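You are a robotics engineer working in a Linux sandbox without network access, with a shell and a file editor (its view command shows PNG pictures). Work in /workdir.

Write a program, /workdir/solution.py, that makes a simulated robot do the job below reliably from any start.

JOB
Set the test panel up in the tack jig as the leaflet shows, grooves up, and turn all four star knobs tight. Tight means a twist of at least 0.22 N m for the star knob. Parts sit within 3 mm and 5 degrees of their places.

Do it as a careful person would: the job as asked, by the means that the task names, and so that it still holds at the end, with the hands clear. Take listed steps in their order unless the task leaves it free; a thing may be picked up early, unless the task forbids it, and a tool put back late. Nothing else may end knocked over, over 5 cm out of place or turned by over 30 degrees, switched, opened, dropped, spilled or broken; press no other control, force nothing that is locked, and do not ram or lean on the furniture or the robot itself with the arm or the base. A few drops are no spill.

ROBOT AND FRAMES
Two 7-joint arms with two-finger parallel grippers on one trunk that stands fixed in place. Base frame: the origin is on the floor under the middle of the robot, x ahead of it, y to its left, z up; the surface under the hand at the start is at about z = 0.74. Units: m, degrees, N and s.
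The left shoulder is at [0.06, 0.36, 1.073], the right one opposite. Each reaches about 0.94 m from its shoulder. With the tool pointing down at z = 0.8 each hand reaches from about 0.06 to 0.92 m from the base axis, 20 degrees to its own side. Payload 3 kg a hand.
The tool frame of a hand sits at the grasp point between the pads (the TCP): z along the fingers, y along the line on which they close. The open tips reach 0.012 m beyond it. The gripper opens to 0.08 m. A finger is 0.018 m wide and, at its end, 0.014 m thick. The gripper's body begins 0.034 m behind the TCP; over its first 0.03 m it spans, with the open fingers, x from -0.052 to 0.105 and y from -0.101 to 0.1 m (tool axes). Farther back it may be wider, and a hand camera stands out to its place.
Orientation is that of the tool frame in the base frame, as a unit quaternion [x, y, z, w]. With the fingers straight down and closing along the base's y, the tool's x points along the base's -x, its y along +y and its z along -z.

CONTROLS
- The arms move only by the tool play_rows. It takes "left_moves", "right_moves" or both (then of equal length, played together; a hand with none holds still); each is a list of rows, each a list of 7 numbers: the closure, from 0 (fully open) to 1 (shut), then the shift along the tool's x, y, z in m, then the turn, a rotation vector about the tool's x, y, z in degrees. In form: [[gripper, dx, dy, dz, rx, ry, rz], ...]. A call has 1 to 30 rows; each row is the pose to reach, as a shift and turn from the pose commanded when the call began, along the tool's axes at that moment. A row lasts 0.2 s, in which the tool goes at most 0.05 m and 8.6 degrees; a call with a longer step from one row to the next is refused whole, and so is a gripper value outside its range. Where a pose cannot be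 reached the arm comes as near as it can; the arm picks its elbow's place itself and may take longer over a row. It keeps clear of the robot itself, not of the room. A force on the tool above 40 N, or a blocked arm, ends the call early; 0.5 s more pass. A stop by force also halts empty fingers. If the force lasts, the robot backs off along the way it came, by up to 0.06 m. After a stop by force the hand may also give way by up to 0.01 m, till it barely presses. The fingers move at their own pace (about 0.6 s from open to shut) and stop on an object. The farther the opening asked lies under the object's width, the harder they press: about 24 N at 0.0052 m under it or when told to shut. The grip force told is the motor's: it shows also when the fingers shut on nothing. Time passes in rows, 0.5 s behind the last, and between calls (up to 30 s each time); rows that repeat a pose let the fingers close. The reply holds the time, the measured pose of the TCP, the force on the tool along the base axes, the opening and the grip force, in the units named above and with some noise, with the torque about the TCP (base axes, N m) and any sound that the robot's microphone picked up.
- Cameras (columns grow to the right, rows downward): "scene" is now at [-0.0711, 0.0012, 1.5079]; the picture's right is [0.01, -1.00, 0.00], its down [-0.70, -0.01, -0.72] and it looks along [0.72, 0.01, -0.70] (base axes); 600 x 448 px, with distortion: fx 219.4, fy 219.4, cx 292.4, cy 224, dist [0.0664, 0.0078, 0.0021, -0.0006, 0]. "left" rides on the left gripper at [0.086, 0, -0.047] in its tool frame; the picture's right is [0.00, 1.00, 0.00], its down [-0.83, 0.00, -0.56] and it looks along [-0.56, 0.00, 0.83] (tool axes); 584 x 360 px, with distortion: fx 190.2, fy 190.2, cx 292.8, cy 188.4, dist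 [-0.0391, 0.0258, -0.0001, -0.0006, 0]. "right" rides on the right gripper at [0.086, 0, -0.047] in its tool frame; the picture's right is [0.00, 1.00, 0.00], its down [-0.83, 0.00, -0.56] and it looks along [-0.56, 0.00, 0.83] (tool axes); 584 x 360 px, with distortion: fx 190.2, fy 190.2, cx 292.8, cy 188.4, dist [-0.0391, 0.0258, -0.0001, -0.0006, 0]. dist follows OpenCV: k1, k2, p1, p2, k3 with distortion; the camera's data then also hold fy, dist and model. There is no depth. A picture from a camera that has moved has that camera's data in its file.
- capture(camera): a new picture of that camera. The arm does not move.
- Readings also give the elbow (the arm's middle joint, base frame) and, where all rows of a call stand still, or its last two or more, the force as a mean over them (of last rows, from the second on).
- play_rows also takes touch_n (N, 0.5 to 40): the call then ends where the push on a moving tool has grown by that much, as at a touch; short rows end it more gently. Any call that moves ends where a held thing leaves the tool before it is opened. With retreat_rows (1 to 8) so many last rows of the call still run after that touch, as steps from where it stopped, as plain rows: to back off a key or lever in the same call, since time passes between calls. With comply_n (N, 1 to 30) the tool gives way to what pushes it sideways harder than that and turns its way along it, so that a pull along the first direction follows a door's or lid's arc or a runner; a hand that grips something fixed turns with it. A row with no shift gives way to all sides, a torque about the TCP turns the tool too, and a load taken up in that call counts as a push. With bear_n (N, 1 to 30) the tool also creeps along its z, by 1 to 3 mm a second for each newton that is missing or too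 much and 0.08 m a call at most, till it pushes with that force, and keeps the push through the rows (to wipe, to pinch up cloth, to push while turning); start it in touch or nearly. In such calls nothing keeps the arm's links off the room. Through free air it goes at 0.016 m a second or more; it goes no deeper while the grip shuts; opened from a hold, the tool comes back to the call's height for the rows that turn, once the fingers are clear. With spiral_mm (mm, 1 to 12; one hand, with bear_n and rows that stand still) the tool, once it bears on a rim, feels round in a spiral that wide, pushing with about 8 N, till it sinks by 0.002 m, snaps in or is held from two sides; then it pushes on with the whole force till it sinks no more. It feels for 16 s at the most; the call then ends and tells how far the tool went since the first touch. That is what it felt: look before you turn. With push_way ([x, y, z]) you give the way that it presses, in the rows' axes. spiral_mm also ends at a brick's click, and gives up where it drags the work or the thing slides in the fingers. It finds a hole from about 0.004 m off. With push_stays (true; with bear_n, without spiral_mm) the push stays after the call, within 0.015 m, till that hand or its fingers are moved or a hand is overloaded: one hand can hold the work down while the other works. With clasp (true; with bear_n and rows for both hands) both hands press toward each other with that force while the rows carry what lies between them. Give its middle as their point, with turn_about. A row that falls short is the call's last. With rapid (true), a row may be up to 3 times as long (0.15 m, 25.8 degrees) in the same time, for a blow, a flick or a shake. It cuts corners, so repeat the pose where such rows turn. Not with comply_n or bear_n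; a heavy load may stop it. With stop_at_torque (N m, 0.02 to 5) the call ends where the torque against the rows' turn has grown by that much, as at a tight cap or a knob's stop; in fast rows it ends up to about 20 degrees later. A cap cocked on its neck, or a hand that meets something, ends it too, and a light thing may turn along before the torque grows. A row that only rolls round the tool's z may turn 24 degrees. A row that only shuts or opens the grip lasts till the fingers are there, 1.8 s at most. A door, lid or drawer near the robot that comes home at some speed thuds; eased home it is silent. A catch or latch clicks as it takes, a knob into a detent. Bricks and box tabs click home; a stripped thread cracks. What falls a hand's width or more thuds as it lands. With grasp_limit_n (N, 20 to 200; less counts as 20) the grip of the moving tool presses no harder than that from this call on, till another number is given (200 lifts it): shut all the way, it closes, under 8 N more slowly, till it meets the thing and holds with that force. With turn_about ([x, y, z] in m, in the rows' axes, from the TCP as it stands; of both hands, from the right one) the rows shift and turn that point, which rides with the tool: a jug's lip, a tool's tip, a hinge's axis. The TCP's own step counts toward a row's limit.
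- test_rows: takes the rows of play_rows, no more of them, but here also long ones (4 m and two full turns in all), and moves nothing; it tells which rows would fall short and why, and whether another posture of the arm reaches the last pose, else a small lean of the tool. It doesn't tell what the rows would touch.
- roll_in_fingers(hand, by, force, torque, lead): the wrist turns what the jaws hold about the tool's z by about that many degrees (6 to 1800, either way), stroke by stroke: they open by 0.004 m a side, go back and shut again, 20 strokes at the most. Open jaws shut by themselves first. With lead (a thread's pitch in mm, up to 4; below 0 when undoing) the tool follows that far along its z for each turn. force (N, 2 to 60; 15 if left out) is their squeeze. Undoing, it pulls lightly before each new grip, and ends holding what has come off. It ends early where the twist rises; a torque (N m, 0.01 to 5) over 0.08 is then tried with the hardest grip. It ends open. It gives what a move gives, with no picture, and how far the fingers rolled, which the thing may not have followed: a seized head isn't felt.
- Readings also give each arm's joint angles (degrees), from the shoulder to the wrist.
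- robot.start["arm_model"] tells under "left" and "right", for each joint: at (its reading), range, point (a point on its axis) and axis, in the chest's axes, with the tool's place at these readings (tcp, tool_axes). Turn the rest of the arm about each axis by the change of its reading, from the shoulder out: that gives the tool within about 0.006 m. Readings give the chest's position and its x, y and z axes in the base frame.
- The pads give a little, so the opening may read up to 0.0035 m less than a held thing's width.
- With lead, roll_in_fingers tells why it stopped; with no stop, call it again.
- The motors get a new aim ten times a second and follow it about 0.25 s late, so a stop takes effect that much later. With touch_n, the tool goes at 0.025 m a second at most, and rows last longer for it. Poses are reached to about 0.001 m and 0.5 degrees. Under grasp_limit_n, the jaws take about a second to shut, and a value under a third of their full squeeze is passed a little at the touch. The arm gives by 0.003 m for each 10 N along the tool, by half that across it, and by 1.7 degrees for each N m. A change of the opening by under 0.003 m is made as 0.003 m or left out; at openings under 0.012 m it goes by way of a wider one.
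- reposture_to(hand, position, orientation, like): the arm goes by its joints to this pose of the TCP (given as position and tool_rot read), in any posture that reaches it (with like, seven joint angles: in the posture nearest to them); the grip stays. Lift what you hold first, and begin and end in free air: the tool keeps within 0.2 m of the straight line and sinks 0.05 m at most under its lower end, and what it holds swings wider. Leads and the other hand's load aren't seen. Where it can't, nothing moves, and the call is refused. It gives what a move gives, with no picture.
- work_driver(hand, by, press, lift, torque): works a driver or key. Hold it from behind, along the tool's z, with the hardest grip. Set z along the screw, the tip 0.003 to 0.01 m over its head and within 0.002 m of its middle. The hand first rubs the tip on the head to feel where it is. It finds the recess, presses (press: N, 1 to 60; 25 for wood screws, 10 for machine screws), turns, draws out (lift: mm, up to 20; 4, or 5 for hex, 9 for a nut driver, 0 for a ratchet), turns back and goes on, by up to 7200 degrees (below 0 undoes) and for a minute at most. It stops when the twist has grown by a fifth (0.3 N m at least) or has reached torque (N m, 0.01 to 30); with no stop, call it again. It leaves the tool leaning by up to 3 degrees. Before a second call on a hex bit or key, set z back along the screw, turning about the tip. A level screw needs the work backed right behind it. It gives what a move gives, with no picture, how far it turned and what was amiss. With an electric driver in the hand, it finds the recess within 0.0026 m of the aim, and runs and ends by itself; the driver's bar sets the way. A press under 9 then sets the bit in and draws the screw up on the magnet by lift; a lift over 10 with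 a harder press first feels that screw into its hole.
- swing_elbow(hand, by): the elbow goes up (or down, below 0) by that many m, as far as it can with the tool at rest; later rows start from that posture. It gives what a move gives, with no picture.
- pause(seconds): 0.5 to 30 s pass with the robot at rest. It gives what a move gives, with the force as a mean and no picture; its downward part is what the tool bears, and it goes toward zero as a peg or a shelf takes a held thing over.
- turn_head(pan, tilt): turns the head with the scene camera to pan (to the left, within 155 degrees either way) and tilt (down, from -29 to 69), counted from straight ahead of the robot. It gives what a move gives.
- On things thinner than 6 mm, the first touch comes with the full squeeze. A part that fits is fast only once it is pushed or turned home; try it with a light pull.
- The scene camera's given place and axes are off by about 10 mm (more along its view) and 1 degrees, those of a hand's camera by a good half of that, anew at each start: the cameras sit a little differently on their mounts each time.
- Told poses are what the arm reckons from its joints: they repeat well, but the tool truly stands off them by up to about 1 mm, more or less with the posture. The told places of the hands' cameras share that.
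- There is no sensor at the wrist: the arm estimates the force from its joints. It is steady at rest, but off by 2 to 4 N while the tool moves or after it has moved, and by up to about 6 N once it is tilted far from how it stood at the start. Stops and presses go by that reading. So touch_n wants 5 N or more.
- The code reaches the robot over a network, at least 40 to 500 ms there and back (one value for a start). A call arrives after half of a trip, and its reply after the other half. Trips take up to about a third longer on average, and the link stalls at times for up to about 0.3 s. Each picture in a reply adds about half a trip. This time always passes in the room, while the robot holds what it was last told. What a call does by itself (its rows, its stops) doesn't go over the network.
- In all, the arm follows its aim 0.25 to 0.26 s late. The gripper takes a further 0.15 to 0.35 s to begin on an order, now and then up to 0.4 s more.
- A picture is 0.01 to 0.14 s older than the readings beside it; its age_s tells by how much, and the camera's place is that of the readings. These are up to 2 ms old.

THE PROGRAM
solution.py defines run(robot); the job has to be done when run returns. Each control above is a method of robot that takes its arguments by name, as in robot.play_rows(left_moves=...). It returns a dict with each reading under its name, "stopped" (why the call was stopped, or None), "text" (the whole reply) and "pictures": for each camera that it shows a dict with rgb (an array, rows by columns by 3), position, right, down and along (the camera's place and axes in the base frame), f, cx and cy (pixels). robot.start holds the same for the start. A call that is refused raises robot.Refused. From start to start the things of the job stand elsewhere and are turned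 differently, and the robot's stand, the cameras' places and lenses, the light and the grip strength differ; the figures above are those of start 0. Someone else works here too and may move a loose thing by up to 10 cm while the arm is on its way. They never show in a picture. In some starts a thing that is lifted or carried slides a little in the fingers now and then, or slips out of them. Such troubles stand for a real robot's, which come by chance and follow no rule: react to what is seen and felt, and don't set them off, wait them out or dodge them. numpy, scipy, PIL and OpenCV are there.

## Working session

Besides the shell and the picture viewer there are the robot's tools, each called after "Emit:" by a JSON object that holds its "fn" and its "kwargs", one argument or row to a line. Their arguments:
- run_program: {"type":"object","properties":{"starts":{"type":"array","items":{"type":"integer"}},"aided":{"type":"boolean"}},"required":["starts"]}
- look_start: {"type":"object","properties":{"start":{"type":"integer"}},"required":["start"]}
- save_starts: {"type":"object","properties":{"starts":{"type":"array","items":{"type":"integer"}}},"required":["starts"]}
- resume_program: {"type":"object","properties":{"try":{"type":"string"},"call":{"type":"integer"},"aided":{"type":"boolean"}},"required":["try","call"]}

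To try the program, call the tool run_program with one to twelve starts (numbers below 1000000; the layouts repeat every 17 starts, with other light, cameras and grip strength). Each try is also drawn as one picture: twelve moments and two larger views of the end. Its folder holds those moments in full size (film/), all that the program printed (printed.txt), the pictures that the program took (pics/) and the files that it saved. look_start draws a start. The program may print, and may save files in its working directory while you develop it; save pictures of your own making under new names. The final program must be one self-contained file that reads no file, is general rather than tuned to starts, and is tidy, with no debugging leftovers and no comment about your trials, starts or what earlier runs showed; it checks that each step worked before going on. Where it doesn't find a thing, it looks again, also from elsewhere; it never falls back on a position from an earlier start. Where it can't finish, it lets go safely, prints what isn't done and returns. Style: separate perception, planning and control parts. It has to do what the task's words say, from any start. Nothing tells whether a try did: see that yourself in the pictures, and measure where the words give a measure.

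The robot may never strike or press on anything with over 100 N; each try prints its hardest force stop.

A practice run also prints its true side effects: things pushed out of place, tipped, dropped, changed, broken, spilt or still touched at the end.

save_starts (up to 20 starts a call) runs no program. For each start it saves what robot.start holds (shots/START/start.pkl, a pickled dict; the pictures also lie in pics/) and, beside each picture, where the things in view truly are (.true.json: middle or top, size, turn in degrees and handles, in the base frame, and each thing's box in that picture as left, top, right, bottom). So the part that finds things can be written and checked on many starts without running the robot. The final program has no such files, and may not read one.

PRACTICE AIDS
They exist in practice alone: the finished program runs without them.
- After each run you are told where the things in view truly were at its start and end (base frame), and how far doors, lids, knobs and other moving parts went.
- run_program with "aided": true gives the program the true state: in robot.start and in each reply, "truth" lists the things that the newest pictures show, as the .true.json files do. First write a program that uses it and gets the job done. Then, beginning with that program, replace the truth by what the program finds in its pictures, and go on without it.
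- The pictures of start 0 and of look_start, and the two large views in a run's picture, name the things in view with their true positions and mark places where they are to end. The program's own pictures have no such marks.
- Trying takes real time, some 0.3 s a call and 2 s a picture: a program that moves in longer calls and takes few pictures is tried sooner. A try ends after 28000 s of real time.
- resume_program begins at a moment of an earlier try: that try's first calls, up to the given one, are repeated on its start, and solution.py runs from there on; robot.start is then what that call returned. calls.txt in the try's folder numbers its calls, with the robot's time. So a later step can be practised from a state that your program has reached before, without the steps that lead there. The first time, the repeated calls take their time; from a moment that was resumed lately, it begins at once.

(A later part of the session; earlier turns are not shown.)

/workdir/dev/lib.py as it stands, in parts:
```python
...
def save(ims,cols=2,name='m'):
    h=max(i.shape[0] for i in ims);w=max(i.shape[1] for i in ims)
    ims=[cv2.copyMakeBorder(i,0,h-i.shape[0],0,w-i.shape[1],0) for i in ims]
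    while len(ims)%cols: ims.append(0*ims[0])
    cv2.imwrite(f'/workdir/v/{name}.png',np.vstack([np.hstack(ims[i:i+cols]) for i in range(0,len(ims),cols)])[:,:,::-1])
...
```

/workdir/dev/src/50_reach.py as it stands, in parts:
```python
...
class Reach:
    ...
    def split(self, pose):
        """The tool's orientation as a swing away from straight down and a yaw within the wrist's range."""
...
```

View /workdir/v/end.png

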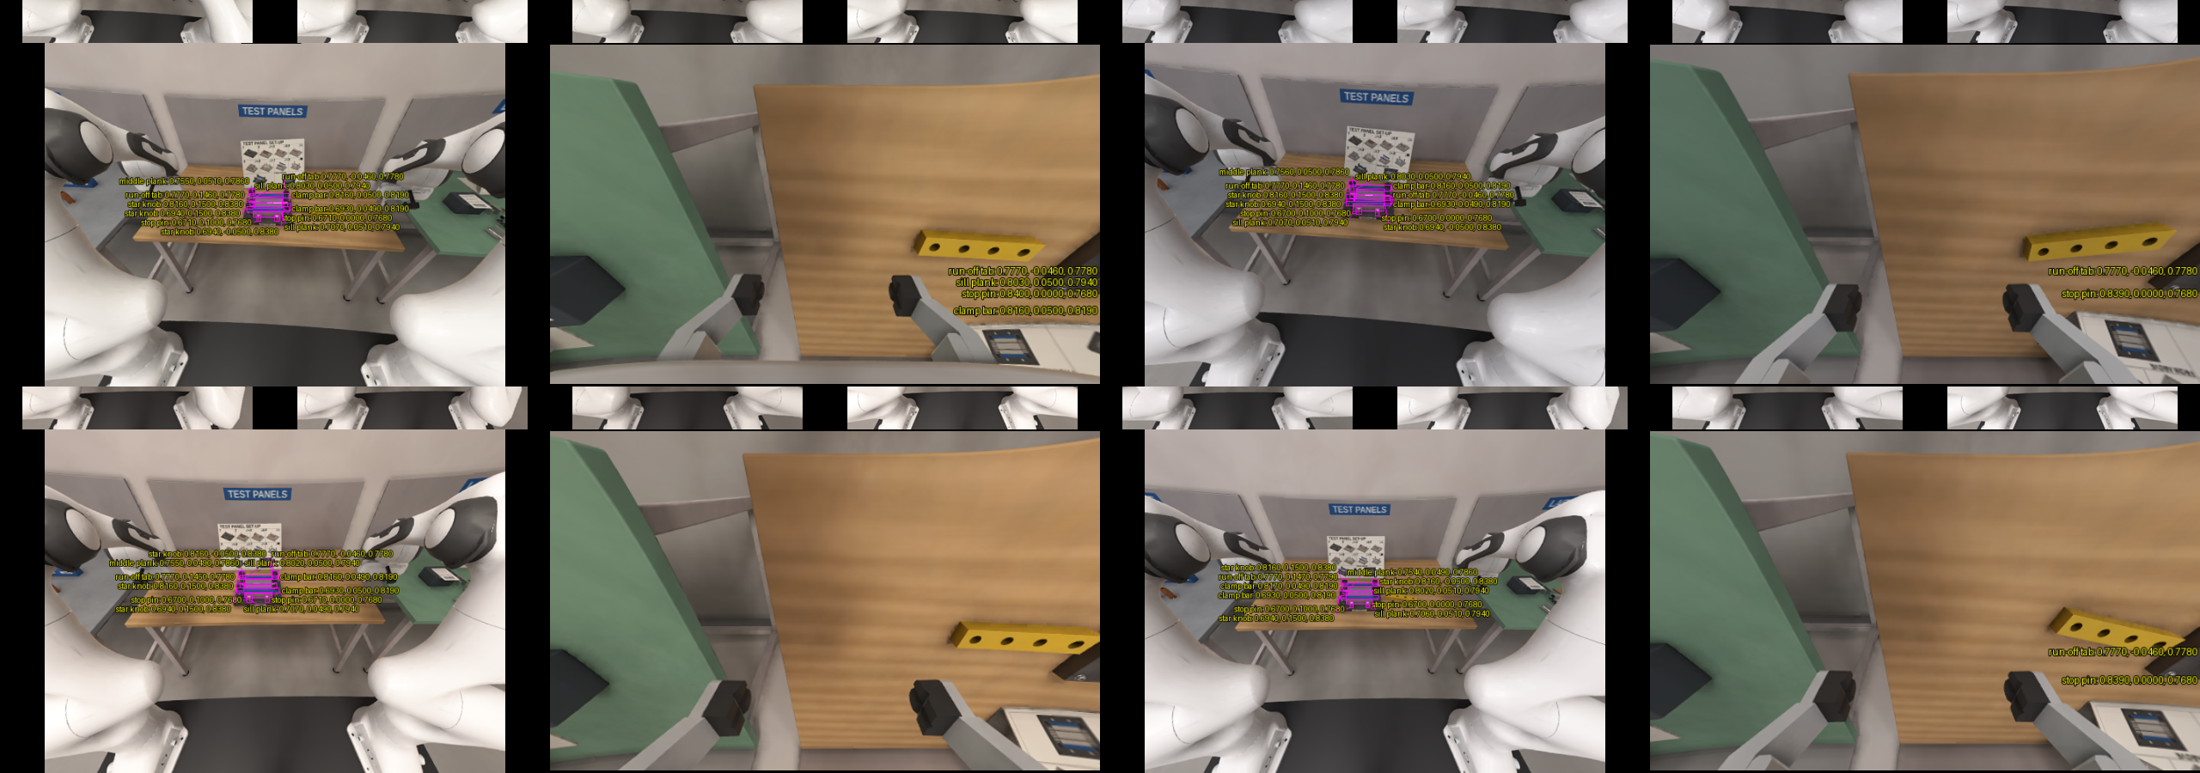

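```bash
cd /workdir; python - <<'EOF'
from PIL import Image
import glob,os
m=Image.new('RGB',(584*3,360*4))
for r,s in enumerate((144,145,146,147)):
    fs=sorted(glob.glob(f'runs/058_start{s}/pics/*.png'),key=lambda f:int(os.path.basename(f).split('_')[0]))[-3:]
    for c,f in enumerate(fs): m.paste(Image.open(f).convert('RGB').rotate(180),(584*c,360*r))
m.save('v/end2.png')
EOF
```

```text
(no output)
```

View /workdir/v/end2.png

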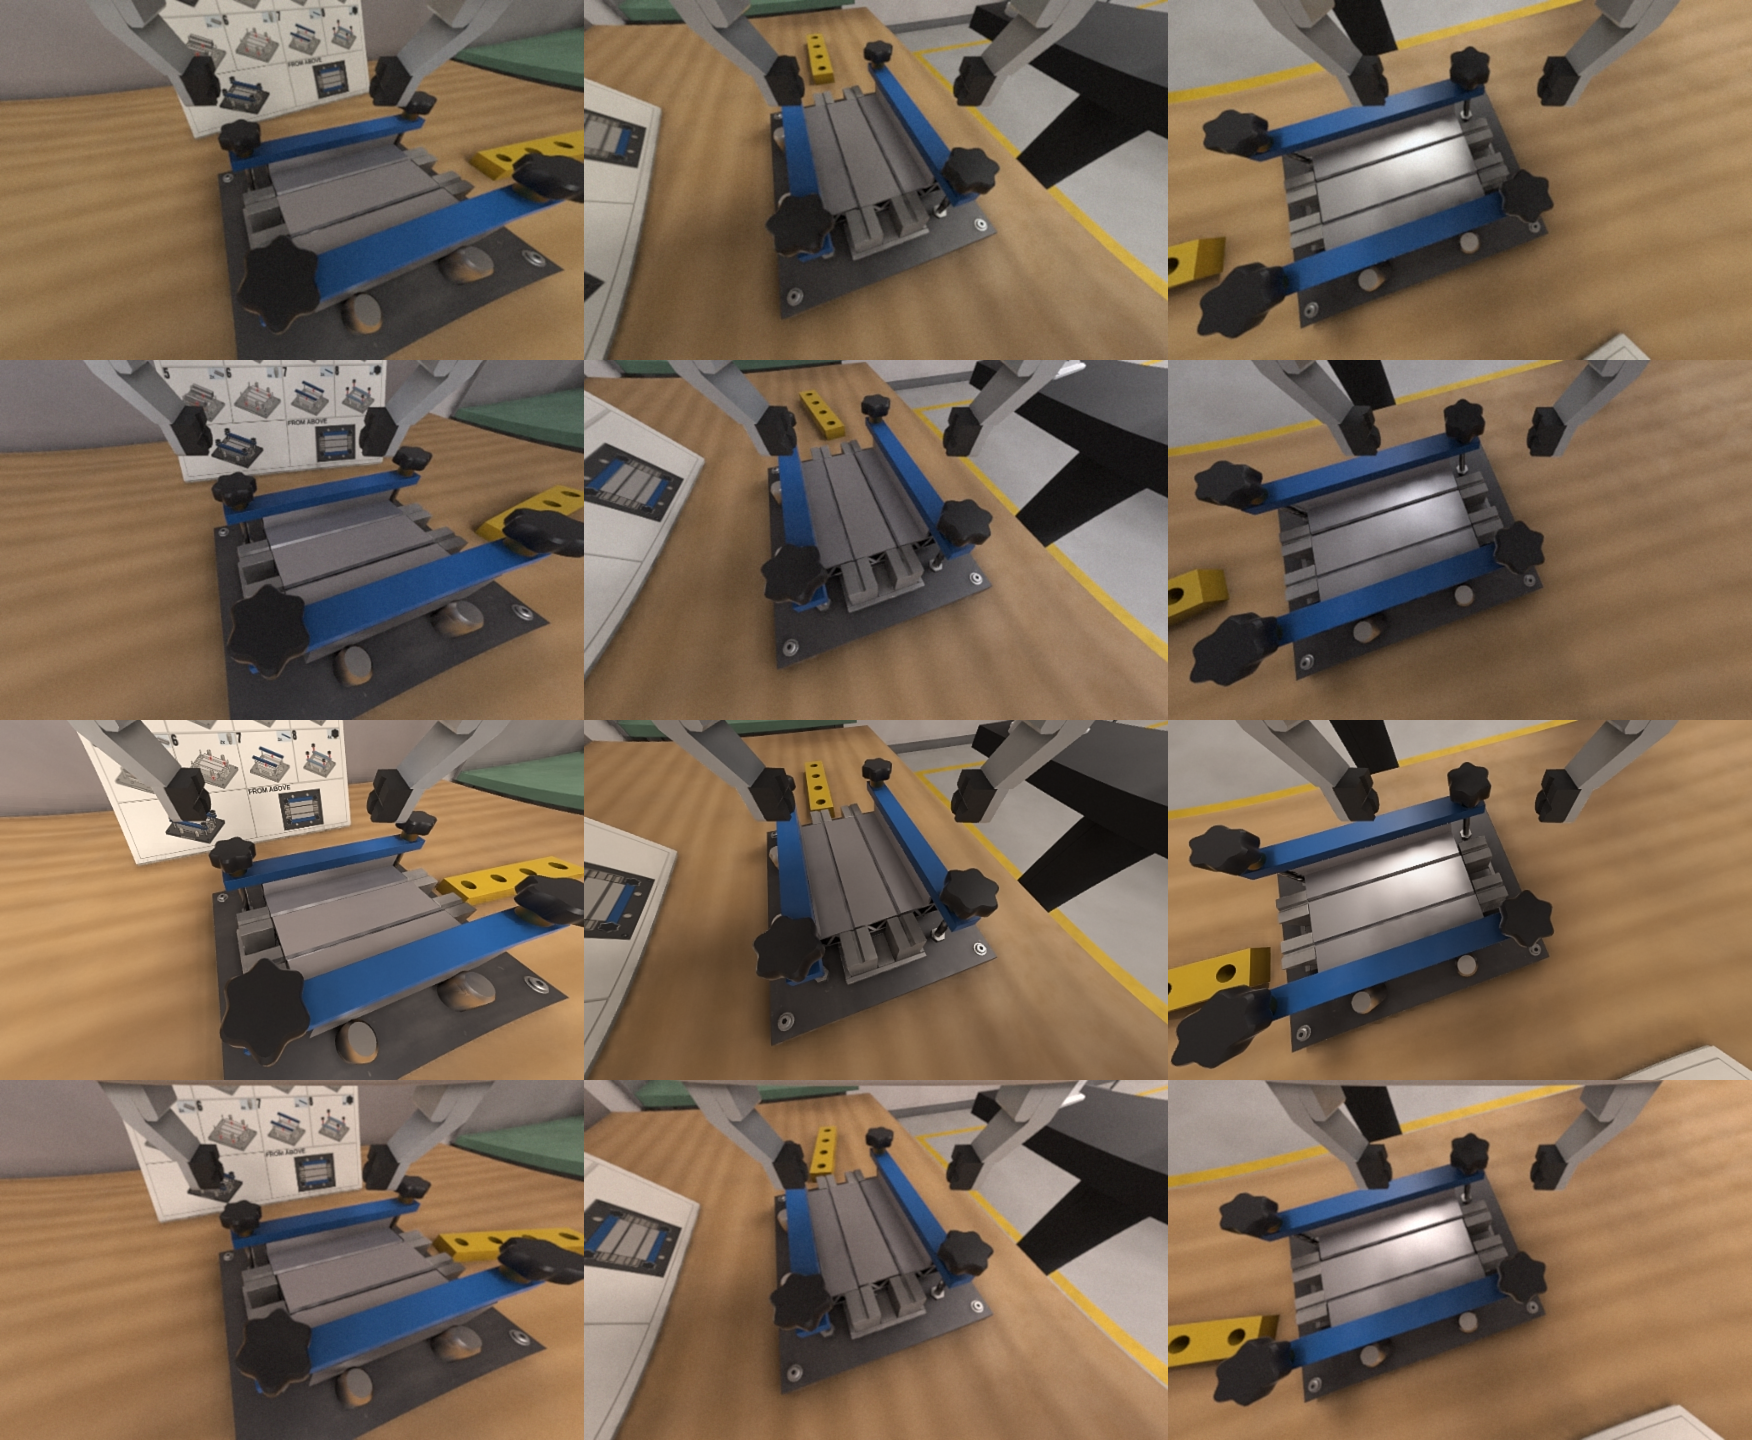

